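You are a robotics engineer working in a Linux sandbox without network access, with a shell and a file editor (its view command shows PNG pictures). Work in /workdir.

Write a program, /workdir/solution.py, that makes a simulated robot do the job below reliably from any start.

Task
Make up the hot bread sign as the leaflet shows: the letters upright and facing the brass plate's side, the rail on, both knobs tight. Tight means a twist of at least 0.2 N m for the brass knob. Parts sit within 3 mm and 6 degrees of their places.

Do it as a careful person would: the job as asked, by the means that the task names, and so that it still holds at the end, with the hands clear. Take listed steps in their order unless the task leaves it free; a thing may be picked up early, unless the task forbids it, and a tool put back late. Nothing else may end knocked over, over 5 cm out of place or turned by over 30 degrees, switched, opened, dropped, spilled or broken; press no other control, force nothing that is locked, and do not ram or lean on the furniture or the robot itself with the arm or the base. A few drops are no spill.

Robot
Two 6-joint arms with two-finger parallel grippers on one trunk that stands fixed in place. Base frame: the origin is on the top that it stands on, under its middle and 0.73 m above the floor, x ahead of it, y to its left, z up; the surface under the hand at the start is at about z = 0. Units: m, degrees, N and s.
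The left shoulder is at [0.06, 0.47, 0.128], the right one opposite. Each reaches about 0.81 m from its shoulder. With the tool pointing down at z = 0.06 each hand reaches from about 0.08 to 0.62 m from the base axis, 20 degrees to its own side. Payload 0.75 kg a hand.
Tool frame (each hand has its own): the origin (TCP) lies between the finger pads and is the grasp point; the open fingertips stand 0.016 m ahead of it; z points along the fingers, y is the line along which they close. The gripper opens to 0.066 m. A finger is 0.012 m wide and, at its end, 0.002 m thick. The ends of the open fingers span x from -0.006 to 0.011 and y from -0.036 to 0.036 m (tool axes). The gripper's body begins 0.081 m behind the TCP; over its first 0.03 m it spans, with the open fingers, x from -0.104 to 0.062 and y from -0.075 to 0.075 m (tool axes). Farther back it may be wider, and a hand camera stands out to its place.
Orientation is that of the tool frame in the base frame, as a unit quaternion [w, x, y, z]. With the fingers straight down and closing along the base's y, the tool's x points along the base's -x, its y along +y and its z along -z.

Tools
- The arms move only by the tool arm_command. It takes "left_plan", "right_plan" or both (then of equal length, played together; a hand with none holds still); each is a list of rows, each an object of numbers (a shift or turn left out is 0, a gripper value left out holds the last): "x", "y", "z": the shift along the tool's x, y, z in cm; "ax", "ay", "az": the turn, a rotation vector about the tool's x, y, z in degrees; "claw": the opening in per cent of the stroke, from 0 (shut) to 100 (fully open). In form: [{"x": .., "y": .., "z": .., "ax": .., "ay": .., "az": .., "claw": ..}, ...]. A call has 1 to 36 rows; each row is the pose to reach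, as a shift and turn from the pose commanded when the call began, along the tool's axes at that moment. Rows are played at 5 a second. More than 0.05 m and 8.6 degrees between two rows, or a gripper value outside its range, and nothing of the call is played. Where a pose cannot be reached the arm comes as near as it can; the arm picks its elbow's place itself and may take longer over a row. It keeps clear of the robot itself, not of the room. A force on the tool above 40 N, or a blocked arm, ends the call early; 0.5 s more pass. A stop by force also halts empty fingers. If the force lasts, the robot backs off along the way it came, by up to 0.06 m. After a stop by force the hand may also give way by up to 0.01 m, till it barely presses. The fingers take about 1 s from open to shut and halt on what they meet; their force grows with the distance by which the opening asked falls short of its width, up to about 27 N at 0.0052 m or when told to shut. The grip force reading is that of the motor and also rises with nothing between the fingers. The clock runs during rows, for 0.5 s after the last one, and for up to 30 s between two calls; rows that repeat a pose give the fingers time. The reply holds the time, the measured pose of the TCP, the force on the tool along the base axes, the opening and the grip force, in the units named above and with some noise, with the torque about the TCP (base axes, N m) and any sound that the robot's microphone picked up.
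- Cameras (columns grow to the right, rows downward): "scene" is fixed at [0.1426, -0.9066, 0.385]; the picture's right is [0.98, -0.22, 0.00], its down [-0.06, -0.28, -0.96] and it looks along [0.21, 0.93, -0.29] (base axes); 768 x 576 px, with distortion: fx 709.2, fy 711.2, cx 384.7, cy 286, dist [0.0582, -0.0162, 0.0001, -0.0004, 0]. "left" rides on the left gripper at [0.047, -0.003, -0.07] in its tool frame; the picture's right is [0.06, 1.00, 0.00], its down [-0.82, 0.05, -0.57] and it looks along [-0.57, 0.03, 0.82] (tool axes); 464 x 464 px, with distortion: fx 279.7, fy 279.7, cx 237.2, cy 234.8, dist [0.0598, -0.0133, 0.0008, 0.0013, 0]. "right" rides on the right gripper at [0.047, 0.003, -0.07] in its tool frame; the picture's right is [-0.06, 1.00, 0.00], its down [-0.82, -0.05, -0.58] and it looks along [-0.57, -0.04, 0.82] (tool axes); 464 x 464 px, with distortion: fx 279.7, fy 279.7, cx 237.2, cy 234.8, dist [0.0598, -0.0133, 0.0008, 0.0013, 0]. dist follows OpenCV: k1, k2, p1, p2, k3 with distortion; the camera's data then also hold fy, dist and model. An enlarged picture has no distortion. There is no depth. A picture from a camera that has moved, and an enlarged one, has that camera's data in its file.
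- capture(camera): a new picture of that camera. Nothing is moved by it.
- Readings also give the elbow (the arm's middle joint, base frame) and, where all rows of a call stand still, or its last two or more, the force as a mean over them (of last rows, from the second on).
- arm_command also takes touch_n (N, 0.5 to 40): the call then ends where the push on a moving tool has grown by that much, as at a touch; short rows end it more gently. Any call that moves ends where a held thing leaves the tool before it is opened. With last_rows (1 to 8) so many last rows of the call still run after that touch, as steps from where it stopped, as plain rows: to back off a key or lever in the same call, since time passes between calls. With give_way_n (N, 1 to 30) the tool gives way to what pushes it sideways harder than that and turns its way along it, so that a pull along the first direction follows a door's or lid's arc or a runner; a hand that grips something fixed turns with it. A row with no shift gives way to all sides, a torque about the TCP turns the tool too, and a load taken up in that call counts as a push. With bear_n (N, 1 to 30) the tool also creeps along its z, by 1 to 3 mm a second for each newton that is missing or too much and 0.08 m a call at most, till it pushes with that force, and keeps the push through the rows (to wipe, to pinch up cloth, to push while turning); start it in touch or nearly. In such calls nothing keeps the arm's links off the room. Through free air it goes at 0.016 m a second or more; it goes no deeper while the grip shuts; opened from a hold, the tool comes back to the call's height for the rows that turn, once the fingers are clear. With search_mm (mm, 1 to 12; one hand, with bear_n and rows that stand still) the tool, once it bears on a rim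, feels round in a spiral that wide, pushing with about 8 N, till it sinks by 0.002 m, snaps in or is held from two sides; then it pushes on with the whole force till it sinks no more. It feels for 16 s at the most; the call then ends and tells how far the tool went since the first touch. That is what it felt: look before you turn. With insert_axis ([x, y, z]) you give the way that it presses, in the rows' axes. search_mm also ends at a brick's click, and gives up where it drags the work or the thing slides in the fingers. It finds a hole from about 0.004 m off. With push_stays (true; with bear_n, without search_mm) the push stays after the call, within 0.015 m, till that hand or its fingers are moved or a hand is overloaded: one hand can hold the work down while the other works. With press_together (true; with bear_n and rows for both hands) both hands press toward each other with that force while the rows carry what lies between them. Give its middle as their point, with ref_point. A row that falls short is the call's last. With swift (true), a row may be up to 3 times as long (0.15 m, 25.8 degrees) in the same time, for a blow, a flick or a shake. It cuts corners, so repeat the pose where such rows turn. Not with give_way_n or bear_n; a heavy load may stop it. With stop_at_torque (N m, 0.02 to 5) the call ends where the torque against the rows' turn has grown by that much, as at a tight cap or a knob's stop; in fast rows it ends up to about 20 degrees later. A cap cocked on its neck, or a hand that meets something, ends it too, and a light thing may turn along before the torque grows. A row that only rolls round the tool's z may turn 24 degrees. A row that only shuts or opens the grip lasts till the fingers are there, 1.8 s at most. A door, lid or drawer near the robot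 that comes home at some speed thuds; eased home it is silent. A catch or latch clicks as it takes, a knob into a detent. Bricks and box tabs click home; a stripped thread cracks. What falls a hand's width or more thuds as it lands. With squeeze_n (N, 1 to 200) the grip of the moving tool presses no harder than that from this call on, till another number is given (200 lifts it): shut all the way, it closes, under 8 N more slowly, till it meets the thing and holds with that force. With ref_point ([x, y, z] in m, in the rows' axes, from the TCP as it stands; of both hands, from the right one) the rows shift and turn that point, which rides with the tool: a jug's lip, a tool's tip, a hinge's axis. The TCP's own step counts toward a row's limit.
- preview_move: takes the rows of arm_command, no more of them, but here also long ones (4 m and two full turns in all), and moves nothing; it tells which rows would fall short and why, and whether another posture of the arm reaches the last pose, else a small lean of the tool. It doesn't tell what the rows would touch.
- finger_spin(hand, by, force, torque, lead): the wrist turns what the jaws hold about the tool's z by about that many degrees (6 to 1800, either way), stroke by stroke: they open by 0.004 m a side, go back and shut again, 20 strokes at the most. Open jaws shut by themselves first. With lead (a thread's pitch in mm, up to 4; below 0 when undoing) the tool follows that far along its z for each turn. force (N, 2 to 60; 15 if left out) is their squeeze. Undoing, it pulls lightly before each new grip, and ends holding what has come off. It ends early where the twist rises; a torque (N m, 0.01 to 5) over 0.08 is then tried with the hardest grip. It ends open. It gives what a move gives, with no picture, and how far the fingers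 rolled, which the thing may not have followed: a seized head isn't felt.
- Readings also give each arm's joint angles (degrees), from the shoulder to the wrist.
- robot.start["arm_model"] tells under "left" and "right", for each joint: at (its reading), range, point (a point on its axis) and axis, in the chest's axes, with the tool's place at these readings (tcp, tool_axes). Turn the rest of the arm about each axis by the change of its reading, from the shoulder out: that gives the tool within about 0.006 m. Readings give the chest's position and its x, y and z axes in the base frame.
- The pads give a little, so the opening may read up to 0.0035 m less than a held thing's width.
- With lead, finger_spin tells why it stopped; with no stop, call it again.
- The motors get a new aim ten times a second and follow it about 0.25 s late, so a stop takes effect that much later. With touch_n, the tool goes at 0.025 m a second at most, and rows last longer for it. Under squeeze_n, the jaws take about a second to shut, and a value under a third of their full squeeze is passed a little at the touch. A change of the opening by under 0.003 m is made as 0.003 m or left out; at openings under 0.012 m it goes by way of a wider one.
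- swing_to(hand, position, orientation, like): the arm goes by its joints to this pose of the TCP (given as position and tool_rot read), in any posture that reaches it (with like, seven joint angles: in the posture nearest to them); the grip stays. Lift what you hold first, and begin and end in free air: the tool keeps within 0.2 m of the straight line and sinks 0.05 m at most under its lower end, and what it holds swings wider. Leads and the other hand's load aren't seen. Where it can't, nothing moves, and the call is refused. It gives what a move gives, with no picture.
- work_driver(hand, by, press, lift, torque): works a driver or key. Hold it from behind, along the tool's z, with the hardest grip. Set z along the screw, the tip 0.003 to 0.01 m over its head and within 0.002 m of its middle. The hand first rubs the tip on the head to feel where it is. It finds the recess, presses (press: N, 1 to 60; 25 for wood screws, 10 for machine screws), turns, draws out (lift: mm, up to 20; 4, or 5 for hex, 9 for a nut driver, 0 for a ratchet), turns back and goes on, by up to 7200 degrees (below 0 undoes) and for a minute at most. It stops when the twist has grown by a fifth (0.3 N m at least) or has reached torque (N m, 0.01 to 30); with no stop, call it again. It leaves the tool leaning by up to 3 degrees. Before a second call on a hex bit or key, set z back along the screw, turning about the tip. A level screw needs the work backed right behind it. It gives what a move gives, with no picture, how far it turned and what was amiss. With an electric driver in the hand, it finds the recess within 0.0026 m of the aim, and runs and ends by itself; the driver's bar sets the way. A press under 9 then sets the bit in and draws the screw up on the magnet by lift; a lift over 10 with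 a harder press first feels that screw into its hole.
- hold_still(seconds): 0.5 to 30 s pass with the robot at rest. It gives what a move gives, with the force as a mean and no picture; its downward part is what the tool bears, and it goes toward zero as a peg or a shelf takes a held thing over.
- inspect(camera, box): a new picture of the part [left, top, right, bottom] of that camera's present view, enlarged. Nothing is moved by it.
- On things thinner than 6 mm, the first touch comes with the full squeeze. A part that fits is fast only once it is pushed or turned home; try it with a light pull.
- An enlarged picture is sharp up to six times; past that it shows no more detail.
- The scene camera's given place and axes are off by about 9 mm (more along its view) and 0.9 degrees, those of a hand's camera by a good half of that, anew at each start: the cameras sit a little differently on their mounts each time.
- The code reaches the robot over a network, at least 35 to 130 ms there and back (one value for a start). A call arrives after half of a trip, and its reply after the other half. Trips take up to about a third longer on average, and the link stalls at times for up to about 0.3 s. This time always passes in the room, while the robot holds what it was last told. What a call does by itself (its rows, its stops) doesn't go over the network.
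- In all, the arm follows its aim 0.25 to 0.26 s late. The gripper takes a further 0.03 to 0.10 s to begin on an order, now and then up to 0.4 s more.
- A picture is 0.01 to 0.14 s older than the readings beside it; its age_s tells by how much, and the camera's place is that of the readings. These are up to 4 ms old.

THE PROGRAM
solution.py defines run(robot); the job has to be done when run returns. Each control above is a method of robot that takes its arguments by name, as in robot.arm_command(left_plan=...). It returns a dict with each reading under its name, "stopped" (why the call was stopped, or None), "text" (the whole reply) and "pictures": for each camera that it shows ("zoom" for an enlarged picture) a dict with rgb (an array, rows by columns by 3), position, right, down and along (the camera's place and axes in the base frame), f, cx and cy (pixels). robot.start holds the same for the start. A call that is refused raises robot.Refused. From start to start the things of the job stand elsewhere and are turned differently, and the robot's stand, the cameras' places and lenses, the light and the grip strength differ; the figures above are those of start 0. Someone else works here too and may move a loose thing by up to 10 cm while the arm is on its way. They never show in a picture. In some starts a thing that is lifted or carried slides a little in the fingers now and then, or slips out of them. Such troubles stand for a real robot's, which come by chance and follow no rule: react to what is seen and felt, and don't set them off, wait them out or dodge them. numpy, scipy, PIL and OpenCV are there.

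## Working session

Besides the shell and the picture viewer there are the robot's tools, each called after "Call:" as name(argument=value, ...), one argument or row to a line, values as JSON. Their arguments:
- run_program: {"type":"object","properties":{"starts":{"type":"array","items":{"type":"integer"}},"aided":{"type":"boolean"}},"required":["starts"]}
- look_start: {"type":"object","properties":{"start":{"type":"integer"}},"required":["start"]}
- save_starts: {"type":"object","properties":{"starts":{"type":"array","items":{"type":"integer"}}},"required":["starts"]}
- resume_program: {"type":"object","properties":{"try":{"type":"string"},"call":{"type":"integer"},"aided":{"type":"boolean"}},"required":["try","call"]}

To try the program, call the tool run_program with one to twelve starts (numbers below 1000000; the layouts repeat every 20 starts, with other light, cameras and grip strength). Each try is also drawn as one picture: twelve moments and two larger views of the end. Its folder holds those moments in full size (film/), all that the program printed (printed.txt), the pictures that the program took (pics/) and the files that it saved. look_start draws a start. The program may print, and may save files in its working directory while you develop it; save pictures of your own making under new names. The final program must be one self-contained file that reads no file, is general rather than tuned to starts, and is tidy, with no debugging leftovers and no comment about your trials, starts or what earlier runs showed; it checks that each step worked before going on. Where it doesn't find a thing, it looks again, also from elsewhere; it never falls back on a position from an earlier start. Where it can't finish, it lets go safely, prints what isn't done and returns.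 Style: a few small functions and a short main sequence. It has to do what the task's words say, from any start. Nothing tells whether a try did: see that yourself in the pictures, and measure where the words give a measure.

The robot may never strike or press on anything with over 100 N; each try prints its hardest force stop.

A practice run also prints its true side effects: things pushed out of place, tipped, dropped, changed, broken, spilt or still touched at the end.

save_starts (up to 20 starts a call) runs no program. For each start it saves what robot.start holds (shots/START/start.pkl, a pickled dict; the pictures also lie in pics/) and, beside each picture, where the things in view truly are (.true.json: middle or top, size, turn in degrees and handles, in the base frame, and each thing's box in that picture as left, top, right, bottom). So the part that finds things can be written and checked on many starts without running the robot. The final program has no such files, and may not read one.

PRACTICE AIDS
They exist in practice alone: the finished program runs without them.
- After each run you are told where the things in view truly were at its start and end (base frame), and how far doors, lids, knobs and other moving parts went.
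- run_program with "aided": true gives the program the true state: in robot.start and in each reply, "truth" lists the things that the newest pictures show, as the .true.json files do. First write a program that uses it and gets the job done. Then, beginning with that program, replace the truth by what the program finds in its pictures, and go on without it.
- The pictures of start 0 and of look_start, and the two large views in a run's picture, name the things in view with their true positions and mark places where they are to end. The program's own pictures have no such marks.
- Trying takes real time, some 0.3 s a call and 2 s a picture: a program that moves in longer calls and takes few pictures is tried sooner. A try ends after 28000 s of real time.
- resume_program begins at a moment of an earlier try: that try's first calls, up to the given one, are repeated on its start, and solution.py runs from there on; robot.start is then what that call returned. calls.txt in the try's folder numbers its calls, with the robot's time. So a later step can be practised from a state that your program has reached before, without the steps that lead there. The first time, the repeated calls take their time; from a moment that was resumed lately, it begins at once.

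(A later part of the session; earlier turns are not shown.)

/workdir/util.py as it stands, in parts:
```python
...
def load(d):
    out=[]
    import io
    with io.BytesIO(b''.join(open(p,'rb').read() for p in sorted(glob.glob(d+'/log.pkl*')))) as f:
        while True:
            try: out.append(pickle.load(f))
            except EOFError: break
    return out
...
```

```bash
cd /workdir && cat src/p5_plan.py; head -60 runs/046_start152/dev.txt | cut -c1-260; head -45 runs/046_start152/calls.txt | cut -c1-200
```

```text
# ---------------------------------------------------------------- planning

LIMITS = rad([(-115, -85, -88, -150, -95, -165), (115, 66, 80, 150, 120, 165)])


def excess(value, easy, most):
    """A cost that is nil up to the easy value, one at the most that will do and endless beyond."""
    part = np.maximum((value - easy) / (most - easy), 0)
    return np.where(part > 1, np.inf, part**2)


def span(part, grip):
    """The part's width between the fingers."""
    return round(float(part.shape.size[np.abs(grip[:3, 1]).argmax()]), 3)


def opening_for(part, grip):
    return min(span(part, grip) + 0.018, 0.038)


def clearance(shape, T, obstacles):
    gaps = [0.05]
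    for other, place in obstacles.items():
        D = inv(place) @ T
        if norm(apply(D, shape.middle) - other.shape.middle) < (norm(shape.size) + norm(other.shape.size)) / 2:
            gaps.append(other.shape.gaps(apply(D, shape.points)).min())
            gaps.append(shape.gaps(apply(inv(D), other.shape.points)).min())
    return min(gaps)


def strain(side, T, obstacles, opening=STROKE, lift=np.eye(4)):
    """How awkward a tool pose is; endless where it is out of reach or too near something."""
    cost = excess(max(norm(wrist(side, T)), norm(wrist(side, lift @ T))), 0.51, 0.572)
    cost += excess(apply(T, PALM)[:, 2].min(), 0.03, 0.008) + 6 * (1 + T[2, 2])
    if cost < np.inf:
        cost += excess(inverse(side, T), 0.6 * LIMITS, LIMITS).sum()
    if cost < np.inf:
        cost += excess(clearance(hand_shape(opening), T, obstacles), 0.02, 0.0015)
    return float(cost)


def effort(part, hold, T, obstacles):
    """The strain of holding a part at T."""
    return sum(strain(side, T @ grip, obstacles, opening_for(part, grip), part.lift) for side, grip in hold.items())


def picking_effort(world, part, hold, obstacles):
    """The effort of a hold where the part lies. One that has failed, or leaves the fingers little play, counts more."""
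    cost = effort(part, hold, part.pose(), obstacles) + sum(hold is failed for failed in part.failed_holds)
    cost += 3 * any(span(part, grip) > 0.03 for grip in hold.values())
    for arm in world.rig.arms:
        near = cost < np.inf and arm.side in hold and norm(part.centre() - shoulder(arm.side)) < 0.26
        if near and not world.rig.clears_body(arm, part.pose() @ hold[arm.side]):
            return np.inf
    return cost


def free_spots(part, obstacles, rests):
    """Poses on the table between the arms in which the part may be put down, each with a cost."""
    spots = []
    places = np.array(list(product(range(90, 440, 15), range(-150, 151, 15), [0]))) * MM
    far = np.max([norm(places - shoulder(side), axis=1) for side in SIDE], axis=0)
    for yaw, rest in product(ANY_YAW, rests):
        T = turn(z=yaw) @ rest
        points = places[:, None] + apply(T, part.shape.points[::3])
        room = np.min([other.shape.gaps(apply(inv(P), points)).min(1) for other, P in obstacles.items()], axis=0)
        costs = excess(room, 0.04, 0.008) + 2 * far
        for _ in range(6):
            k = costs.argmin()
            spots.append((costs[k], pose(places[k]) @ T))
            costs[norm(places - places[k], axis=1) < 0.04] = np.inf
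    return spots


def cheapest(options, extra):
    """Of options that begin with a cost, the best one once extra(option) is added to that; None if none will do."""
    best, least = None, np.inf
    for option in sorted(options, key=lambda option: option[0]):
        cost = option[0] + extra(option) if option[0] < least else np.inf
        if cost < least:
            best, least = (cost, *option[1:]), cost
    return best


def ways_to(part, holds, goals, obstacles):
    """For each hold that gets the part to one of the goals: the cost, the hold and the best goal."""
    found = [(hold, cheapest(goals, lambda goal: effort(part, hold, goal[1], obstacles))) for hold in holds]
    return [(goal[0], hold, goal[1]) for hold, goal in found if goal]


def route(world, part):
    """How to hold the part and where to take it next: to one of its seats, or else to a stop on the way there."""
    obstacles = world.poses(but=part)
    ways = ways_to(part, part.seating_holds, [(0, world.base.pose() @ seat) for seat in part.seats], obstacles)
    for stops in range(3):
        way = cheapest(ways, lambda way: picking_effort(world, part, way[1], obstacles))
        if way:
            return way[1], way[2], stops
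        onward = [(cost, T, cheapest(ways, lambda way: effort(part, way[1], T, obstacles)))
                  for cost, T in free_spots(part, obstacles, part.rests[:1]) if cost < np.inf]
        ways = ways_to(part, part.holds, [(cost + way[0], T) for cost, T, way in onward if way], obstacles)
    return None


def meeting(world, part):
    """How one hand picks up a part that is not upright, how the other takes it over, and where."""
    obstacles, options = world.poses(but=part), []
    places = [shift(x, 0, 235) @ turn(x=roll) @ turn(z=yaw)
              for x, roll, yaw in product((250, 290), (-90, -45, 45, 90), range(0, 360, 90 if part.tumbles else 180))]
    for (first, second), (giver, taker) in product(part.handovers * int(part.pose()[2, 2] < 0.8), permutations(SIDE)):
        cost = picking_effort(world, part, {giver: first}, obstacles)
        options += [(cost, {giver: first}, {taker: second}, T) for T in places]
    best = cheapest(options, lambda option: effort(part, option[1] | option[2], option[3], obstacles))
    return best and best[1:]


def slide(world, part):
    """How to hold a part that is hemmed in, and where to slide it along the table so that it can be lifted."""
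    obstacles, start, goals = world.poses(but=part), part.pose(), []
    least = min(clearance(part.shape, start, obstacles), 0.008) - 0.002
    holds = part.holds + part.righting_holds()
    for along, across in product(range(-180, 181, 60), (-60, -15, 0, 15, 60)):
        T = pose(apply(turn(z=heading(start)), (along * MM, across * MM, 0))) @ start
        gaps = [clearance(part.shape, between(start, T, k / 6), obstacles) for k in range(1, 7)]
        if min(gaps) > least and part.centre()[2] < 0.02:
            goals.append((min(effort(part, hold, T, obstacles) for hold in holds) - 20 * np.mean(gaps), T))
    ways = ways_to(part, part.dragging_holds, goals, obstacles)
    best = cheapest(ways, lambda way: picking_effort(world, part, way[1], obstacles))
    return best and best[1:]


def way_out(world, part):
    """How to lift a small part out of a tight place, however it lies."""
    obstacles = world.poses(but=part)
    best = cheapest([(0, hold) for hold in part.plucking_holds()],
                    lambda option: picking_effort(world, part, option[1], obstacles))
    return best and best[1:]


# ---------------------------------------------------------------- getting about

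def raised(arm, T):
    """The tip pose T, lifted as far as it takes to pass over everything and drawn in to stay within reach."""
    tool = T @ inv(arm.grip.value)
    tool[2, 3] = max(tool[2, 3], 0.15 if isinstance(arm.load, Knob) else 0.195)
    return forward(arm.side, inverse(arm.side, tool, 0.57)) @ arm.grip.value


def fly(rig, arm, T, **options):
    if arm.way(raised(arm, arm.tip())) > 0.02:
        rig.move([arm], raised(arm, arm.tip()), step=25)
    rig.sweep(arm, raised(arm, T), **options)


def park(rig, but=()):
    for arm in rig.arms:
        T = downward(260, 490 * SIDE[arm.side], 300, 0) @ arm.grip.value
        if arm not in but and arm.way(T) > 0.05:
            fly(rig, arm, T)


def gaze(world, point, yaws, arms=None, height=400, slants=range(6, 60, 10), off_axis=16, cost=lambda eye: 0):
    """Takes a picture of a point, looking toward one of the yaws at one of the slants; None if no hand can."""
    obstacles, options = {thing: T for thing, T in world.poses().items() if not isinstance(thing.holder, Arm)}, []
    for arm, yaw, slant in product(arms or world.rig.arms, yaws, slants):
        eye = pose((*point[:2], height * MM)) @ turn(z=yaw) @ shift(x=(point[2] / MM - height) * np.tan(rad(slant)))
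        T = eye @ downward(0, 0, 0, 0, slant - off_axis) @ shift(-47, 0, 70)
        options.append((cost(eye[:3, 3]) + arm.way(T @ arm.grip.value), arm, T))
    best = cheapest(options, lambda option: strain(option[1].side, option[2], obstacles))
    if best is None:
        return None
    _, arm, T = best
    park(world.rig, but=[arm])
    fly(world.rig, arm, T @ arm.grip.value, opening=None if arm.load else STROKE)
    return world.look(arm)
6 TROUBLE the arm fell short: None
13 TROUBLE the arm fell short: None
20 TROUBLE the arm fell short: None
25 TROUBLE the arm fell short: None
32 TROUBLE the arm fell short: None
37 TROUBLE the arm fell short: None
43 recognise base 1 True 0.94/422 [312. -16. 0.] [0. 0. 93.]
48 recognise base 2 True 0.94/422 0.97/537 [280.7 -11.9 0. ] [0. -0. -90.5]
51 r sees base 0.95/405 d[-0.1 -2.3 1.9] [0.3 -0.4 0.4] -> [280.9 -6.3 -0. ] [-0. 0. -89.6]
57 l sees base 0.93/544 d[0.5 -4.9 -1.2] [1.5 0.6 -0.3] -> [280.6 -6.3 0. ] [0. 0. -89.6]
60 l sees base 0.92/510 d[-2.4 -1.4 -2.5] [0.3 0.8 -0.2] -> [280.6 -6.4 0. ] [0. 0. -89.5]
63 l sees base 0.84/299 0.84/299 d[-0.8 -0.2 0.1] [0.2 0.1 0. ] -> [280.5 -6.4 0. ] [0. 0. -89.5]
68 r sees base 0.99/498 d[1.1 2.6 -0.7] [0.4 -0.1 -0.1] -> [280.5 -6.5 0. ] [0. 0. -89.5]
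71 r sees base 0.97/497 d[2.1 0.2 -1.4] [0.2 -0.5 -0.1] -> [280.4 -6.5 0. ] [0. 0. -89.5]
74 r sees base 0.91/302 d[0.2 0.5 -0.1] [0.1 -0.1 -0. ] -> [280.5 -6.5 0. ] [0. 0. -89.5]
79 recognise leaflet 1 True 0.53/353 [614. -73. 0.] [0. 0. 87.8]
84 recognise leaflet 2 True 0.53/353 0.87/335 [440.9 34.8 2.6] [-0. -0.1 -91. ]
84 recognise rail 1 True 0.91/260 [172. -24. 0.] [0. 0. 88.5]
87 recognise rail 2 True 0.91/260 0.88/195 [175.4 -28. -0. ] [-0. 0. 88.6]
87 recognise rail rest 1 True 0.87/166 [384. 20. 0.] [0. 0. 92.4]
90 recognise rail rest 2 True 0.87/166 0.89/164 [384.4 21.6 -0.1] [0. 0. 90.]
90 recognise letter rack 1 False 0.20/451 [372. 68. 0.] [0. 0. 111.4]
90 recognise letter rack 1 False 0.18/403 [372. -16. 0.] [0. 0. 68.6]
90 recognise letter rack 1 True 1.00/78 [256. 364. 0.] [0. 0. 17.1]
95 recognise letter rack 2 True 1.00/78 0.83/504 [246.4 381.8 0. ] [0. 0. -73.7]
95 recognise letter rack 1 False 0.20/449 [368. 68. 0.] [0. 0. 111.4]
95 recognise letter rack 1 False 0.21/410 [368. -16. 0.] [0. 0. 68.6]
95 recognise knob 1 False 0.57/100 [500. -268. 0.] [0. 0. 0.]
95 recognise knob 1 False 0.62/90 [356. 268. 0.] [0. 0. 0.]
95 recognise knob 1 False 0.57/100 [500. -268. 0.] [0. 0. 0.]
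95 recognise knob 1 False 0.62/90 [356. 268. 0.] [0. 0. 0.]
98 recognise letter rack 1 False 0.21/461 [624. 724. 0.] [0. 0. 0.]
98 recognise letter rack 1 False 0.22/411 [640. 820. 0.] [0. 0. 85.7]
98 recognise letter rack 1 False 0.20/420 [536. 720. 0.] [0. 0. 0.]
98 recognise knob 1 False 0.57/84 [356. 268. 0.] [0. 0. 0.]
98 recognise knob 1 False 0.57/84 [356. 268. 0.] [0. 0. 0.]
101 recognise letter rack 1 False 0.37/105 [532. 724. 0.] [0. 0. 0.]
101 recognise knob 1 True 0.70/76 [356. 272. 0.] [0. 0. 0.]
104 recognise knob 2 False 0.70/76 0.64/74 [356. 272. 0.] [0. 0. 0.]
104 recognise knob 2 False 0.62/76 0.69/76 [360. 272. 0.] [0. 0. 0.]
104 recognise knob 1 True 0.70/76 [356. 272. 0.] [0. 0. 0.]
107 recognise knob 2 False 0.70/76 0.61/74 [356. 272. 0.] [0. 0. 0.]
107 recognise knob 2 False 0.58/76 0.69/76 [360. 272. 0.] [0. 0. 0.]
110 recognise letter rack 1 False 0.19/442 [380. 76. 0.] [0. 0. 68.6]
110 recognise letter rack 1 False 0.21/423 [376. -12. 0.] [0. 0. 68.6]
115 recognise letter rack 1 False 0.32/447 [372. -28. 0.] [0. 0. 68.6]
115 recognise letter rack 1 False 0.32/396 [372. 60. 0.] [0. 0. 111.4]
115 recognise letter rack 1 True 0.97/159 [240. -340. 0.] [0. 0. 0.]
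118 recognise letter rack 2 True 0.97/159 1.00/519 [246.2 -361.9 -0. ] [0. -0. -87.6]
124 recognise knob 1 True 0.78/86 [500. -268. 0.] [0. 0. 0.]
127 recognise knob 2 True 0.78/86 0.82/88 [499.6 -266.5 -0. ] [0. -0. -0.2]
130 recognise knob 1 True 0.80/73 [360. 264. 0.] [0. 0. 0.]
135 recognise knob 2 False 0.78/73 0.55/80 [360. 264. 0.] [0. 0. 0.]
135 recognise knob 2 True 0.73/78 0.79/74 [359.5 271.2 -0. ] [0. -0. -0.6]
140 r sees rail 0.90/260 d[0.3 -0.9 0.1] [-0.1 0. -0.2] -> [175.6 -27.2 -0. ] [-0. 0. 88.7]
146 l sees tile 1.00/67 d[-0. -0. 0.1] [-0. -0. -0.] -> [-46. -30. 6.] [0. 0. 0.]
146 l sees tile 1.00/73 d[0. -0. 0.] [-0. -0. -0.] -> [0. -30. 6.] [0. 0. 0.]
146 l sees tile 0.89/67 d[0. -0.1 0.1] [-0. -0. 0.] -> [46. -30. 6.] [0. 0. 0.]
146 l sees tile 0.86/67 d[0. 0. -0.] [-0. -0. -0.] -> [-46. 30. 26.] [0. 0. 0.]
146 l sees tile 0.97/71 d[0. 0. -0.] [-0. -0. -0.] -> [0. 30. 26.] [0. 0. 0.]
1 1.8 s swing_to
2 2.7 s swing_to
3 5.2 s arm_command
4 6.0 s swing_to
5 7.0 s arm_command
6 8.2 s swing_to
7 9.6 s arm_command
8 10.9 s arm_command
9 12.3 s arm_command
10 13.5 s arm_command
11 14.2 s swing_to
12 15.2 s arm_command
13 16.5 s swing_to
14 17.8 s arm_command
15 19.2 s arm_command
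16 20.5 s arm_command
17 21.7 s arm_command
18 22.5 s swing_to
19 23.4 s arm_command
20 24.7 s swing_to
21 26.0 s arm_command
22 27.4 s arm_command
23 28.7 s arm_command
24 29.7 s arm_command
25 30.9 s swing_to
26 32.3 s arm_command
27 33.6 s arm_command
28 35.0 s arm_command
29 36.8 s arm_command
30 37.7 s swing_to
31 38.7 s arm_command
32 40.0 s swing_to
33 41.3 s arm_command
34 42.7 s arm_command
35 44.0 s arm_command
36 44.8 s swing_to
37 45.5 s swing_to
38 46.7 s arm_command
39 47.5 s swing_to
40 48.4 s arm_command
41 50.4 s arm_command
42 51.2 s swing_to
43 51.2 s capture
44 57.6 s arm_command
45 58.4 s swing_to
```

```bash
cd /workdir && cat util.py; cat src/log.py; cat src/dev.py; sed -n 1,203p src/p1_math.py
```

```text
import pickle,glob,cv2,numpy as np
np.set_printoptions(precision=2,suppress=True,linewidth=200)
def load(d):
    out=[]
    import io
    with io.BytesIO(b''.join(open(p,'rb').read() for p in sorted(glob.glob(d+'/log.pkl*')))) as f:
        while True:
            try: out.append(pickle.load(f))
            except EOFError: break
    return out
def pic(e,c=None):
    r=e[3]; p=dict(r['pictures'][c or list(r['pictures'])[0]]); p['rgb']=cv2.imdecode(p['rgb'],1)
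    return p
import pickle, time as _time
class Logged:
    def __init__(s, robot):
        s.r = robot; s.start = robot.start; s.Refused = robot.Refused; s.n = 0
        s.f = open('log.pkl', 'wb'); s.put('start', {}, robot.start)
    def put(s, name, kw, r):
        q = dict(r); q['pictures'] = {c: {k: (v if k != 'rgb' else cv2.imencode('.png', v)[1]) for k, v in p.items()} for c, p in r.get('pictures', {}).items()}
        pickle.dump((s.n, name, kw, q), s.f); s.f.flush()
    def note(s, name, **kw):
        pickle.dump((s.n, name, kw, {}), s.f); s.f.flush()
    def __getattr__(s, name):
        def call(**kw):
            s.n += 1
            r = getattr(s.r, name)(**kw)
            s.put(name, kw, r)
            return r
        return call


# DEV ----------------------------------------------------------------
import os, sys, warnings; warnings.filterwarnings("ignore", "Gimbal")
np.set_printoptions(precision=2, suppress=True, linewidth=200)
DEV = dict(robot=None, k=0, out='.', f=None, fits=[], reply=None)
def say(*a):
    if DEV['f'] is None: DEV['f'] = open(DEV['out'] + '/dev.txt', 'w')
    print(DEV['robot'].n, ' '.join(' '.join(map(str, a)).split()).replace('[ ', '['), file=DEV['f'], flush=True)
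def fmt(T): return f"{(T[:3, 3] * 1000).round(1)} {Rotation.from_matrix(T[:3, :3]).as_euler('xyz', True).round(1)}"
def force(arm): return DEV['reply'][arm.side + '_force']
def overlay(view, T, E, k=2):
    if not hasattr(view, 'img'):
        view.img = cv2.resize((255 * (view.rgb[:, :, ::-1] / 255).clip(0, 1) ** 0.7).astype(np.uint8), None, fx=k, fy=k, interpolation=cv2.INTER_CUBIC)
        cs = cv2.findContours(cv2.resize(view.clear, None, fx=k, fy=k), cv2.RETR_LIST, cv2.CHAIN_APPROX_SIMPLE)[0]
        cv2.drawContours(view.img, cs, -1, (255, 128, 0), 1)
    px = view.project(T, E[:, :3]); ok = view.shows(px)
    if ok.sum() > 1:
        h, n, w = view.match(T, E[ok], 2); good = (w > .3) & (norm(h - px[ok], axis=1) < 1.2)
        for (u, v), g in zip((px[ok] + 0.5) * k - 0.5, good): cv2.circle(view.img, (int(round(u)), int(round(v))), 1, (0, 255, 0) if g else (0, 0, 255), -1)
    cv2.imwrite(f"{DEV['out']}/f{getattr(view, 'n', DEV['robot'].n):03d}.jpg", view.img, [1, 80])
_measure = World.measure
def measure(self, view, model, outline, scatter=None):
    t = _time.time(); prior = model(); fit, accept = _measure(self, view, model, outline, scatter)
    DEV['fits'].append(f"{fit.share:.2f}/{fit.count}")
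    def acc(*a):
        if DEV.get('quiet'): return accept(*a)
        DEV['fits'].append('d' + fmt(inv(prior) @ twist(fit.x) @ prior)); accept(); overlay(view, model(), outline(model()))
    return fit, acc
World.measure = measure
_sees = World.sees
def sees(self, view, thing, *a, **k):
    DEV['fits'] = []; r = _sees(self, view, thing, *a, **k)
    if not r: T = inv(view.camera()) @ thing.pose(); overlay(view, T, self.outline(thing, T))
    say(view.arm.side[0], 'sees' if r else 'MISSES', thing.name, *DEV['fits'], '->', fmt(thing.place.value))
    return r
World.sees = sees
_call = Rig.call
def call(self, control, **k):
    r = DEV['reply'] = _call(self, control, **k)
    extra = {a: b for a, b in r.items() if not a.startswith(('left_', 'right_', 'chest', 'left joints', 'right joints')) and a not in ('t', 'text', 'pictures', 'truth', 'arm_model') and b is not None}
    if extra: say('REPLY', extra)
    return r
Rig.call = call
def _trouble(self, *a): Exception.__init__(self, *a); say('TROUBLE', *a)
Trouble.__init__ = _trouble
def calib(arm): say('calib', arm.side, deg(arm.offset.value), deg(arm.flex.value), fmt(arm.mount.value), 'play', fmt(arm.play.value))
_follow = Rig.follow
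def follow(self, *a, **k):
    try: _follow(self, *a, **k)
    except Trouble as e:
        if not (hasattr(type(DEV['robot']), 'replay') and str(e).endswith('None')): raise
Rig.follow = follow
_squared = squared_up
def squared_up(view, face, size):
    im = _squared(view, face, size); DEV['k'] += 1
    cv2.imwrite(f"{DEV['out']}/p{DEV['robot'].n:03d}_{DEV['k']:02d}_{size[0]}.png", im[..., ::-1].astype(np.uint8)); return im
_lay = lay
def lay(*a):
    f = _lay(*a); DEV.setdefault('laid', []).append((sum((x.share - .5) * x.count for x in f), [f'{x.share:.2f}/{x.count}' for x in f])); return f
_recognise = recognise
def recognise(world, thing, place, views, **k):
    DEV['laid'] = []; DEV['quiet'] = True; r = _recognise(world, thing, place, views, **k); DEV['quiet'] = False
    if r and len(views) > 1:
        for v in views: T = inv(v.camera()) @ thing.pose(); overlay(v, T, world.outline(thing, T))
    say('recognise', thing.name, len(views), r, *max(DEV['laid'])[1], fmt(thing.pose() if thing.known() else place[0])); return r
_look = World.look
def look(self, *a):
    v = _look(self, *a); v.n = DEV['robot'].n; return v
World.look = look
_route = route
def route(world, part):
    t = _time.process_time(); r = _route(world, part)
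    if r: say('ROUTE', part.name, getattr(part, 'letter', ''), 'from', fmt(part.pose()), 'stops', r[2], 'to', fmt(r[1]), {k: fmt(g) for k, g in r[0].items()}, round(_time.process_time() - t, 1))
    return r
_meeting = meeting
def meeting(world, part):
    t = _time.process_time(); r = _meeting(world, part)
    if r: say('MEET', part.name, fmt(part.pose()), {k: (fmt(g), deg(inverse(k, r[2] @ g)).round()) for k, g in (r[0] | r[1]).items()}, fmt(r[2]), round(_time.process_time() - t, 1))
    return r
_slide = slide
def slide(world, part):
    r = _slide(world, part)
    if r: say('SLIDE', part.name, fmt(part.pose()), {k: fmt(g) for k, g in r[0].items()}, fmt(r[1]))
    return r
_way_out = way_out
def way_out(world, part):
    r = _way_out(world, part)
    if r: say('PLUCK', part.name, fmt(part.pose()), {k: fmt(part.pose() @ g) for k, g in r[0].items()})
    return r
_stroke = stroke
def stroke(rig, arm):
    DEV['tw'] = []; r = _stroke(rig, arm); say('twists', any(t > TIGHT for t in r), DEV.pop('tw'), arm.width); return r
_move = Rig.move
def move(self, arms, T, step=20, **k):
    _move(self, arms, T, step, **k)
    if 'push' in k: say('PUSH', [(arm.miss(T), force(arm)) for arm in arms])
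Rig.move = move
_settle = Rig.settle
def settle(self, arms, T, within, **k):
    n = DEV['robot'].n; _settle(self, arms, T, within, **k); say('settle', DEV['robot'].n - n, [arm.miss(T) for arm in arms])
Rig.settle = settle
_roll = Rig.roll
def roll(self, arm, d):
    _roll(self, arm, d); DEV.setdefault('tw', []).append(round(arm.torque * 100))
Rig.roll = roll
_let_go = let_go
def let_go(world, arms, *a, **k):
    say('let go at', fmt(inv(world.base.pose()) @ arms[0].tip()) if world.base.known() else '', [(arm.width, force(arm)) for arm in arms], DEV.pop('tw', '')); _let_go(world, arms, *a, **k)
_read_rack = read_rack
def read_rack(world, rack):
    _read_rack(world, rack); say('LETTERS', [t.letter for t in world.tiles if t.holder is rack])
    if rack is world.racks[1]:
        for t in world.things[1:9]: say('FOUND', t.name, fmt(t.pose()) if t.known() else None)
_run = run
def run(robot):
    DEV['robot'] = robot if hasattr(type(robot), 'replay') else Logged(robot)
    t = _time.time(); c = _time.process_time()
    try: _run(DEV['robot'])
    finally: say('END real', round(_time.time() - t), 'cpu', round(_time.process_time() - c))
_seen_from = seen_from
def seen_from(world, thing, side):
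    r = _seen_from(world, thing, side); say('SIDE', thing.name, side, r, DEV['fits'][-1:]); return r
"""Makes up the hot bread sign: nine letter tiles, the rail, two knobs.

The hand cameras fit the known outlines of the parts. One Kalman filter turns these fits into the
places of the parts and the errors of both arms, and every grip and every seat is steered by it.
"""
from collections import Counter, namedtuple
from contextlib import suppress
from functools import lru_cache
from itertools import permutations, product

import cv2
import numpy as np
from scipy.spatial import ConvexHull
from scipy.spatial.transform import Rotation

rad, deg, norm, inv = np.radians, np.degrees, np.linalg.norm, np.linalg.inv
MM = 0.001


class Trouble(Exception):
    """A step did not go as planned."""


# ---------------------------------------------------------------- poses

def pose(p=(0, 0, 0), r=(0, 0, 0)):
    T, r = np.eye(4), np.asarray(r, float)
    T[:3, :3] = r if r.ndim == 2 else cv2.Rodrigues(r)[0]
    T[:3, 3] = p
    return T


def shift(x=0.0, y=0.0, z=0.0):
    """A shift in mm."""
    return pose(np.array([x, y, z]) * MM)


def turn(x=0.0, y=0.0, z=0.0):
    """A turn in degrees."""
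    return pose(r=rad([x, y, z]))


def apply(T, points):
    return np.asarray(points) @ T[:3, :3].T + T[:3, 3]


def rotvec(T):
    return Rotation.from_matrix(T[:3, :3]).as_rotvec()


def twist(x):
    """The pose reached by the small screw motion x (shift, then rotation vector)."""
    return pose(pose(r=x[3:] / 2)[:3, :3] @ x[:3], x[3:])


def untwist(T):
    r = rotvec(T)
    return np.r_[pose(r=-r / 2)[:3, :3] @ T[:3, 3], r]


def between(A, B, part):
    D = inv(A) @ B
    return A @ pose(D[:3, 3] * part, rotvec(D) * part)


def downward(x, y, z, yaw, tilt=0):
    """Tool pose with the fingers down and the camera looking toward yaw; tilt swings the fingers that way."""
    return shift(x, y, z) @ turn(z=yaw) @ turn(y=180 - tilt)


def heading(T):
    return deg(np.arctan2(T[1, 0], T[0, 0]))


def rolled(T, like):
    """The pose T, turned about a level axis until the same side is up as in the other pose."""
    axis = np.cross(like[2, :3], T[2, :3])
    return T @ pose(r=axis / (norm(axis) + 1e-9) * np.arctan2(norm(axis), like[2, :3] @ T[2, :3]))


def spread(mm, degrees):
    """Covariance of a pose from its standard deviations."""
    return np.diag(np.r_[np.broadcast_to(mm, 3) * MM, rad(np.broadcast_to(degrees, 3))] ** 2)


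def carried(T, cov):
    """Rewrites the covariance of a pose from the frame T into the frame that T is given in."""
    R = T[:3, :3]
    A = np.block([[R, np.cross(T[:3, 3], R.T).T], [np.zeros((3, 3)), R]])
    return A @ cov @ A.T


# ---------------------------------------------------------------- kinematics

SIDE = {"left": 1, "right": -1}
ELBOW, FOREARM, HAND = np.array([0.05955, 0, 0.3]), 0.3, 0.1997
UPPER, CRANK, STRETCH = norm(ELBOW), np.arctan2(ELBOW[0], ELBOW[2]), 0.602


def shoulder(side):
    return np.array([0.06, 0.47 * SIDE[side], 0.128])


def forward(side, q):
    return (pose(shoulder(side), (0, 0, q[0])) @ pose(r=(0, q[1], 0)) @ pose(ELBOW, (0, q[2], 0))
            @ pose((FOREARM, 0, 0), (q[3], 0, 0)) @ pose(r=(0, q[4] + np.pi / 2, 0))
            @ pose((0, 0, HAND), (0, 0, q[5])))


def wrist(side, T):
    return T[:3, 3] - HAND * T[:3, 2] - shoulder(side)


def inverse(side, T, most=UPPER + FOREARM - 1e-6):
    """Joint angles for a tool pose; the wrist comes no farther from the shoulder than the most given."""
    w = wrist(side, T)
    d = np.clip(norm(w), 0.05, most)
    waist = np.arctan2(w[1], w[0])
    lean = np.arctan2(norm(w[:2]), w[2]) - np.arccos((UPPER**2 + d**2 - FOREARM**2) / (2 * UPPER * d)) - CRANK
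    bend = np.arccos((d**2 - UPPER**2 - FOREARM**2) / (2 * UPPER * FOREARM)) + CRANK - np.pi / 2
    R = pose(r=(0, -lean - bend, 0)) @ pose(r=(0, 0, -waist)) @ T
    return np.array([waist, lean, bend, np.arctan2(R[1, 2], -R[2, 2]), np.arccos(np.clip(R[0, 2], -1, 1)),
                     np.arctan2(R[0, 1], -R[0, 0])])


def gravity(q):
    """Rough torque (N m) of the arm's own weight on each joint."""
    hand = 0.5 * (np.cos(q[1] + q[2]) * np.cos(q[4]) - np.sin(q[1] + q[2]) * np.sin(q[4]) * np.cos(q[3]))
    fore = 2.96 * np.cos(q[1] + q[2]) + hand
    return np.array([0, 5.6 * np.sin(q[1] + CRANK) + fore, fore, -0.5 * np.sin(q[3]) * np.sin(q[4]), hand, 0])


# ---------------------------------------------------------------- estimation

class Unknown:
    """Six uncertain numbers: a pose, or one value for each joint."""

    def __init__(self, value):
        self.value = value

    def move(self, x):
        self.value = self.value @ twist(x) if self.value.ndim == 2 else self.value + x


class Belief:
    """Kalman filter over a changing set of unknowns."""

    def __init__(self):
        self.items, self.cov = [], np.zeros((0, 0))

    def rows(self, item):
        k = 6 * self.items.index(item)
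        return slice(k, k + 6)

    def loosen(self, item, cov):
        if item not in self.items:
            self.items.append(item)
            self.cov = np.pad(self.cov, (0, 6))
        self.cov[self.rows(item), self.rows(item)] += cov

    def fix(self, item):
        if item in self.items:
            self.cov = np.delete(np.delete(self.cov, self.rows(item), 0), self.rows(item), 1)
            self.items.remove(item)

    def checkpoint(self):
        """Gives a function that brings the belief back to what it is now."""
        items, values, cov = list(self.items), [item.value for item in self.items], self.cov.copy()

        def undo():
            self.items, self.cov = list(items), cov.copy()
            for item, value in zip(items, values):
                item.value = value

        return undo

    def fade(self, item, keep, cov):
        """Forgets a part of what is known about a small pose error."""
        item.value = twist(keep * untwist(item.value))
        self.cov[self.rows(item)] *= keep
        self.cov[:, self.rows(item)] *= keep
        self.loosen(item, (1 - keep**2) * cov)

    def slope(self, model):
        back, columns = inv(model()), []
        for item, x in product(self.items, np.eye(6) * 1e-5):
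            kept = item.value
            item.move(x)
            D = model() @ back
            columns.append(np.r_[D[:3, 3], D[2, 1], D[0, 2], D[1, 0]] / 1e-5)
            item.value = kept
        return np.array(columns).T

    def correct(self, model, J, fitted, information):
        """Takes over a pose that was fitted with this belief as its prior."""
        S = J @ self.cov @ J.T + 1e-12 * np.eye(6)
        gain = self.cov @ J.T @ inv(S)
        for _ in range(3):
            x = gain @ untwist(fitted @ inv(model()))
            for item in self.items:
                item.move(x[self.rows(item)])
        self.cov -= gain @ (S - inv(inv(S) + information)) @ gain.T
        self.cov = (self.cov + self.cov.T) / 2
```

```bash
cd /workdir && export OMP_NUM_THREADS=1 OPENBLAS_NUM_THREADS=1 && cat > t_short.py <<'E'
import sys; from util import *
import importlib.util
sp=importlib.util.spec_from_file_location('s','old/final039.py'); s=importlib.util.module_from_spec(sp); sp.loader.exec_module(s)
L=load(sys.argv[1]); a,b=int(sys.argv[2]),int(sys.argv[3])
for n,name,kw,r in L:
    if a<=n<=b and r and 'left_position' in r:
        print(n,name,{k:(len(v) if k.endswith('plan') else np.round(v,2) if k in('like','position') else v) for k,v in kw.items() if k!='orientation'})
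        for side in('left','right'):
            print('    ',side,r[side+'_position'],r[side+'_joint angles'],r[side+'_force'])
        t=r['text']; 
        print('    TEXT',[l for l in t.split('\n') if not l.startswith(('left','right','chest','t:'))][:4])
E
python3 t_short.py runs/046_start152 0 14 | cut -c1-400
```

```text
0 start {}
     left [0.3532, 0.0291, 0.2175] [56.4, 50.5, 0.0, 10.7, 0.1, 119.6, 56.3] [-0.4, -1.2, 0.3]
     right [0.3202, -0.3378, 0.278] [27.0, -11.8, 0.0, 93.4, -0.1, 99.0, 26.8] [-0.4, -0.6, -0.5]
    TEXT []
1 swing_to {'hand': 'left', 'position': array([0.32, 0.07, 0.21]), 'like': array([56.35, 25.71,  0.  , 60.82,  0.06, 94.2 , 56.24])}
     left [0.3467, 0.0394, 0.2244] [56.4, 54.1, 0.0, 1.9, 0.0, 126.6, 56.3] [11.6, -16.6, 14.6]
     right [0.32, -0.338, 0.2779] [27.0, -11.8, 0.0, 93.4, -0.1, 99.0, 26.8] [1.4, 0.2, 2.6]
    TEXT []
2 swing_to {'hand': 'right', 'position': array([ 0.32, -0.34,  0.28]), 'like': array([ 27.09, -11.87,   0.  ,  93.48,  -0.26,  98.9 ,  26.94])}
     left [0.3467, 0.0394, 0.2244] [56.4, 54.1, 0.0, 1.9, 0.0, 126.6, 56.3] [11.1, -16.0, 13.4]
     right [0.32, -0.338, 0.278] [27.0, -11.8, 0.0, 93.4, -0.1, 99.0, 26.8] [-4.4, -3.2, -6.4]
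    TEXT []
3 arm_command {'right_plan': 10}
     left [0.3467, 0.0394, 0.2244] [56.4, 54.1, 0.0, 1.9, 0.0, 126.6, 56.3] [11.5, -16.1, 15.4]
     right [0.2612, -0.4885, 0.3009] [-5.4, -27.9, 0.0, 102.5, 0.1, 105.3, -5.5] [11.5, 0.0, 7.8]
    TEXT []
4 swing_to {'hand': 'right', 'position': array([ 0.26, -0.49,  0.3 ]), 'like': array([ -5.39, -27.94,   0.  , 102.54,   0.14, 105.18,  -5.47])}
     left [0.3467, 0.0394, 0.2244] [56.4, 54.1, 0.0, 1.9, 0.0, 126.6, 56.3] [11.1, -16.8, 14.0]
     right [0.2608, -0.489, 0.3009] [-5.5, -27.9, 0.0, 102.5, 0.1, 105.3, -5.6] [-1.7, 1.8, -6.6]
    TEXT []
5 arm_command {'left_plan': 2}
     left [0.3466, 0.0393, 0.2245] [56.4, 54.0, 0.0, 1.9, 0.0, 126.6, 56.3] [8.5, -10.7, 5.6]
     right [0.2609, -0.489, 0.3009] [-5.5, -27.9, 0.0, 102.5, 0.1, 105.3, -5.6] [-1.6, 1.2, -6.1]
    TEXT []
6 swing_to {'hand': 'left', 'position': array([0.34, 0.04, 0.25]), 'like': array([ 56.39,  42.99,   0.  ,  24.16,  -0.1 , 115.27,  56.35])}
     left [0.3465, 0.0393, 0.2245] [56.4, 54.0, 0.0, 1.9, 0.0, 126.6, 56.3] [3.8, -6.4, -2.9]
     right [0.2609, -0.489, 0.3009] [-5.5, -27.9, 0.0, 102.5, 0.1, 105.3, -5.6] [-0.8, 1.6, -6.1]
    TEXT []
7 arm_command {'left_plan': 4}
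     left [0.3468, 0.0387, 0.2234] [56.4, 54.1, 0.0, 2.1, 0.0, 126.5, 56.3] [-9.4, 13.4, -12.2]
     right [0.2609, -0.489, 0.3009] [-5.5, -27.9, 0.0, 102.5, 0.1, 105.3, -5.6] [-2.0, 2.0, -5.1]
    TEXT []
8 arm_command {'right_plan': 4}
     left [0.3468, 0.0387, 0.2234] [56.4, 54.1, 0.0, 2.1, 0.0, 126.5, 56.3] [-9.5, 13.5, -13.4]
     right [0.2609, -0.489, 0.3009] [-5.5, -27.9, 0.0, 102.5, 0.1, 105.3, -5.6] [-2.5, 0.4, -5.7]
    TEXT []
9 arm_command {'left_plan': 4, 'right_plan': 4}
     left [0.3438, 0.0433, 0.2488] [56.4, 51.4, 0.0, 1.8, -0.1, 126.6, 56.3] [4.6, -6.2, -4.6]
     right [0.2613, -0.4901, 0.3502] [-5.9, -24.7, 0.0, 90.2, 0.2, 114.4, -5.8] [-8.5, 3.1, -14.4]
    TEXT []
10 arm_command {'right_plan': 3}
     left [0.3438, 0.0433, 0.2488] [56.4, 51.4, 0.0, 1.8, -0.1, 126.6, 56.3] [3.3, -5.6, -3.3]
     right [0.2603, -0.4908, 0.3014] [-5.8, -27.9, 0.0, 102.4, -0.2, 105.5, -5.8] [10.5, -2.0, 10.4]
    TEXT []
11 swing_to {'hand': 'right', 'position': array([ 0.26, -0.49,  0.31]), 'like': array([ -5.7 , -27.91,   0.  , 102.42,  -0.24, 105.47,  -5.77])}
     left [0.3438, 0.0433, 0.2488] [56.4, 51.4, 0.0, 1.8, -0.1, 126.6, 56.3] [4.6, -5.5, -4.7]
     right [0.2602, -0.4909, 0.301] [-5.7, -28.0, 0.0, 102.5, -0.3, 105.4, -5.9] [-2.3, -1.5, -6.2]
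    TEXT []
12 arm_command {'left_plan': 2}
     left [0.3438, 0.0434, 0.2488] [56.4, 51.4, 0.0, 1.8, 0.0, 126.6, 56.3] [4.6, -7.5, 0.7]
     right [0.2602, -0.4909, 0.301] [-5.7, -28.0, 0.0, 102.5, -0.3, 105.4, -5.9] [-2.9, -2.0, -7.4]
    TEXT []
13 swing_to {'hand': 'left', 'position': array([0.34, 0.05, 0.27]), 'like': array([ 56.42,  40.3 ,   0.  ,  24.16,  -0.14, 115.31,  56.35])}
     left [0.3438, 0.0434, 0.2488] [56.4, 51.4, 0.0, 1.8, -0.1, 126.6, 56.3] [3.0, -5.6, -3.0]
     right [0.2602, -0.4909, 0.301] [-5.7, -28.0, 0.0, 102.5, -0.3, 105.4, -5.9] [-2.9, -1.0, -6.4]
    TEXT []
14 arm_command {'left_plan': 4}
     left [0.3439, 0.0435, 0.2488] [56.4, 51.4, 0.0, 1.8, -0.1, 126.6, 56.3] [7.0, -9.4, 5.8]
     right [0.2602, -0.4909, 0.301] [-5.7, -28.0, 0.0, 102.5, -0.3, 105.4, -5.9] [-2.9, -1.4, -7.3]
    TEXT []
```

```bash
cd /workdir && export OMP_NUM_THREADS=1 OPENBLAS_NUM_THREADS=1 && python3 - <<'E'
from util import *
L=load('runs/046_start152')
for n,name,kw,r in L:
    if n in (1,6,13,) and r: print(n,name,kw,r['text'],r.get('stopped'),'\n')
E
python3 t_short.py runs/046_start152 30 43 | grep -v -e TEXT -e ' right \[' | cut -c1-400; ls -d runs/*start152 runs/*start12 runs/*start*32 runs/*start*52 runs/*start*72 runs/*start*92 runs/*start*12 2>/dev/null | sort -u | tr '\n' ' '; cat t152.py
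```

```text
1 swing_to {'hand': 'left', 'position': [0.3247474777874292, 0.07193125836704553, 0.2131028616749696], 'orientation': [0.00984714281066143, 0.0016786603151104334, 0.9998295746956288, -0.015525380574112476], 'like': [56.35205916233692, 25.70589015754875, 0, 60.82068763407578, 0.06353880609844192, 94.20441192095707, 56.241721754667815]} t: 1.8
left_position: [0.3467, 0.0394, 0.2244]
left_tool_rot: [-0.012, 0.0, 1.0, 0.018]
left_force: [11.6, -16.6, 14.6]
left_wrist_torque: [-0.35, -0.22, 0.01]
left_width: 0.066
left_grasp_force: 0.0
left_joint angles: [56.4, 54.1, 0.0, 1.9, 0.0, 126.6, 56.3]
left_elbow: [0.214, 0.239, 0.256]
right_position: [0.32, -0.338, 0.2779]
right_tool_rot: [-0.003, -0.001, 1.0, -0.004]
right_force: [1.4, 0.2, 2.6]
right_wrist_torque: [-0.15, 0.39, 0.0]
right_width: 0.066
right_grasp_force: 0.0
right_joint angles: [27.0, -11.8, 0.0, 93.4, -0.1, 99.0, 26.8]
right_elbow: [0.0571, -0.4711, 0.4342]
chest position: [0.0001, -0.0001, 0.128]
chest axes: [[1.0, 0.0, 0.0], [0.0, 1.0, 0.0], [0.0, 0.0, 1.0]] None 

6 swing_to {'hand': 'left', 'position': [0.3432502852396019, 0.04433265474568988, 0.24996273309146394], 'orientation': [0.0039730229244527, -7.457095345026865e-05, 0.9999817396182503, -0.0045530163707814325], 'like': [56.39449194809258, 42.98845955529263, 0, 24.158730636140447, -0.10144655595726686, 115.26798756723706, 56.35312304740867]} t: 8.2
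left_position: [0.3465, 0.0393, 0.2245]
left_tool_rot: [-0.011, 0.0, 1.0, 0.018]
left_force: [3.8, -6.4, -2.9]
left_wrist_torque: [-0.28, -0.32, 0.07]
left_width: 0.066
left_grasp_force: 0.0
left_joint angles: [56.4, 54.0, 0.0, 1.9, 0.0, 126.6, 56.3]
left_elbow: [0.214, 0.239, 0.256]
right_position: [0.2609, -0.489, 0.3009]
right_tool_rot: [0.002, -0.001, 1.0, 0.001]
right_force: [-0.8, 1.6, -6.1]
right_wrist_torque: [-0.12, -0.27, -0.06]
right_width: 0.066
right_grasp_force: 0.1
right_joint angles: [-5.5, -27.9, 0.0, 102.5, 0.1, 105.3, -5.6]
right_elbow: [-0.0279, -0.4621, 0.421]
chest position: [0.0001, -0.0001, 0.128]
chest axes: [[1.0, 0.0, 0.0], [0.0, 1.0, 0.0], [0.0, 0.0, 1.0]] None 

13 swing_to {'hand': 'left', 'position': [0.33958246657022007, 0.04973592906877227, 0.273612748738566], 'orientation': [0.016765366249464023, -0.00012404933811085904, 0.9995883525819221, -0.023281591200815355], 'like': [56.415465932730505, 40.30425074268264, 0, 24.158730636140447, -0.14108496852166263, 115.31471215678145, 56.35489196594949]} t: 16.5
left_position: [0.3438, 0.0434, 0.2488]
left_tool_rot: [0.002, 0.0, 1.0, -0.001]
left_force: [3.0, -5.6, -3.0]
left_wrist_torque: [-0.3, -0.29, 0.07]
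left_width: 0.066
left_grasp_force: 0.0
left_joint angles: [56.4, 51.4, 0.0, 1.8, -0.1, 126.6, 56.3]
left_elbow: [0.2101, 0.244, 0.2691]
right_position: [0.2602, -0.4909, 0.301]
right_tool_rot: [0.0, -0.001, 1.0, -0.003]
right_force: [-2.9, -1.0, -6.4]
right_wrist_torque: [0.05, -0.39, 0.06]
right_width: 0.066
right_grasp_force: 0.1
right_joint angles: [-5.7, -28.0, 0.0, 102.5, -0.3, 105.4, -5.9]
right_elbow: [-0.0282, -0.461, 0.4211]
chest position: [0.0001, -0.0001, 0.128]
chest axes: [[1.0, 0.0, 0.0], [0.0, 1.0, 0.0], [0.0, 0.0, 1.0]] None 

30 swing_to {'hand': 'right', 'position': array([ 0.26, -0.49,  0.31]), 'like': array([ -5.51, -28.11,   0.  , 102.44,  -0.24, 105.65,  -5.57])}
     left [0.3315, 0.0604, 0.3152] [56.6, 43.5, 0.0, 2.5, -0.3, 126.5, 56.4] [3.9, -5.6, -2.3]
31 arm_command {'left_plan': 2}
     left [0.3315, 0.0605, 0.3169] [56.6, 43.5, 0.0, 2.2, -0.3, 126.6, 56.4] [5.9, -7.7, 3.1]
32 swing_to {'hand': 'left', 'position': array([0.33, 0.07, 0.34]), 'like': array([ 56.54,  32.57,   0.  ,  24.16,  -0.22, 115.45,  56.54])}
     left [0.3311, 0.0607, 0.3183] [56.6, 43.5, 0.0, 1.8, -0.3, 126.6, 56.4] [4.4, -7.4, 1.1]
33 arm_command {'left_plan': 4}
     left [0.331, 0.0606, 0.3184] [56.6, 43.4, 0.0, 1.8, -0.4, 126.6, 56.4] [6.8, -9.5, 8.6]
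34 arm_command {'right_plan': 4}
     left [0.331, 0.0606, 0.3184] [56.6, 43.4, 0.0, 1.8, -0.4, 126.6, 56.4] [6.8, -9.5, 7.0]
35 arm_command {'left_plan': 4, 'right_plan': 4}
     left [0.3143, 0.0833, 0.3526] [56.8, 34.9, 0.0, 10.6, -0.4, 126.4, 56.5] [3.1, -2.1, -6.2]
36 swing_to {'hand': 'left', 'position': array([0.31, 0.09, 0.37]), 'like': array([ 56.84,  28.18,   0.  ,  24.16,  -0.44, 119.46,  56.48])}
     left [0.314, 0.0837, 0.3531] [56.8, 34.8, 0.0, 10.6, -0.4, 126.4, 56.5] [2.0, -3.5, -4.2]
37 swing_to {'hand': 'right', 'position': array([ 0.26, -0.49,  0.35]), 'like': array([ -5.42, -24.98,   0.  ,  90.35,  -0.4 , 114.82,  -5.59])}
     left [0.314, 0.0837, 0.3531] [56.8, 34.8, 0.0, 10.6, -0.4, 126.4, 56.5] [1.8, -4.0, -4.9]
38 arm_command {'right_plan': 3}
     left [0.314, 0.0837, 0.3531] [56.8, 34.8, 0.0, 10.6, -0.4, 126.4, 56.5] [2.4, -4.2, -5.4]
39 swing_to {'hand': 'right', 'position': array([ 0.26, -0.49,  0.3 ]), 'like': array([ -5.99, -27.97,   0.  , 102.68,   0.13, 105.19,  -5.95])}
     left [0.314, 0.0837, 0.3531] [56.8, 34.8, 0.0, 10.6, -0.4, 126.4, 56.5] [2.6, -3.6, -5.4]
40 arm_command {'left_plan': 2}
     left [0.2981, 0.1074, 0.3334] [56.9, 14.5, 0.0, 50.4, -0.4, 106.7, 56.7] [10.6, -18.0, 14.1]
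41 arm_command {'left_plan': 7}
     left [0.1317, 0.1115, 0.3427] [83.5, 2.5, 0.0, 65.1, -9.2, 108.0, 60.6] [2.2, -16.1, 11.3]
42 swing_to {'hand': 'left', 'position': array([0.13, 0.11, 0.35]), 'like': array([ 83.48,   2.43,   0.  ,  65.18,  -9.24, 107.89,  60.64])}
     left [0.131, 0.1116, 0.343] [83.6, 2.4, 0.0, 65.3, -9.2, 107.9, 60.5] [-0.6, -5.0, 3.7]
runs/016_start52 runs/018_start112 runs/028_start132 runs/029_start152 runs/030_start152 runs/033_start152 runs/034_start152 runs/035_start152 runs/036_start192 runs/039_start232 runs/041_start232 runs/043_start900132 runs/045_start152 runs/046_start152 import util, numpy as np
for n,name,kw,r in util.load('runs/030_start152'):
    if n>34: break
    if name=='swing_to' and kw['hand']=='left' or 'left_plan' in kw:
        print(n,name,np.round(kw.get('like',[]),0),np.round(kw.get('position',[]),3),len(kw.get('left_plan',[])),r.get('left_position'),r.get('left_joint angles'),r.get('stopped'))
        if n in(1,): print(r['text'][:600])
```

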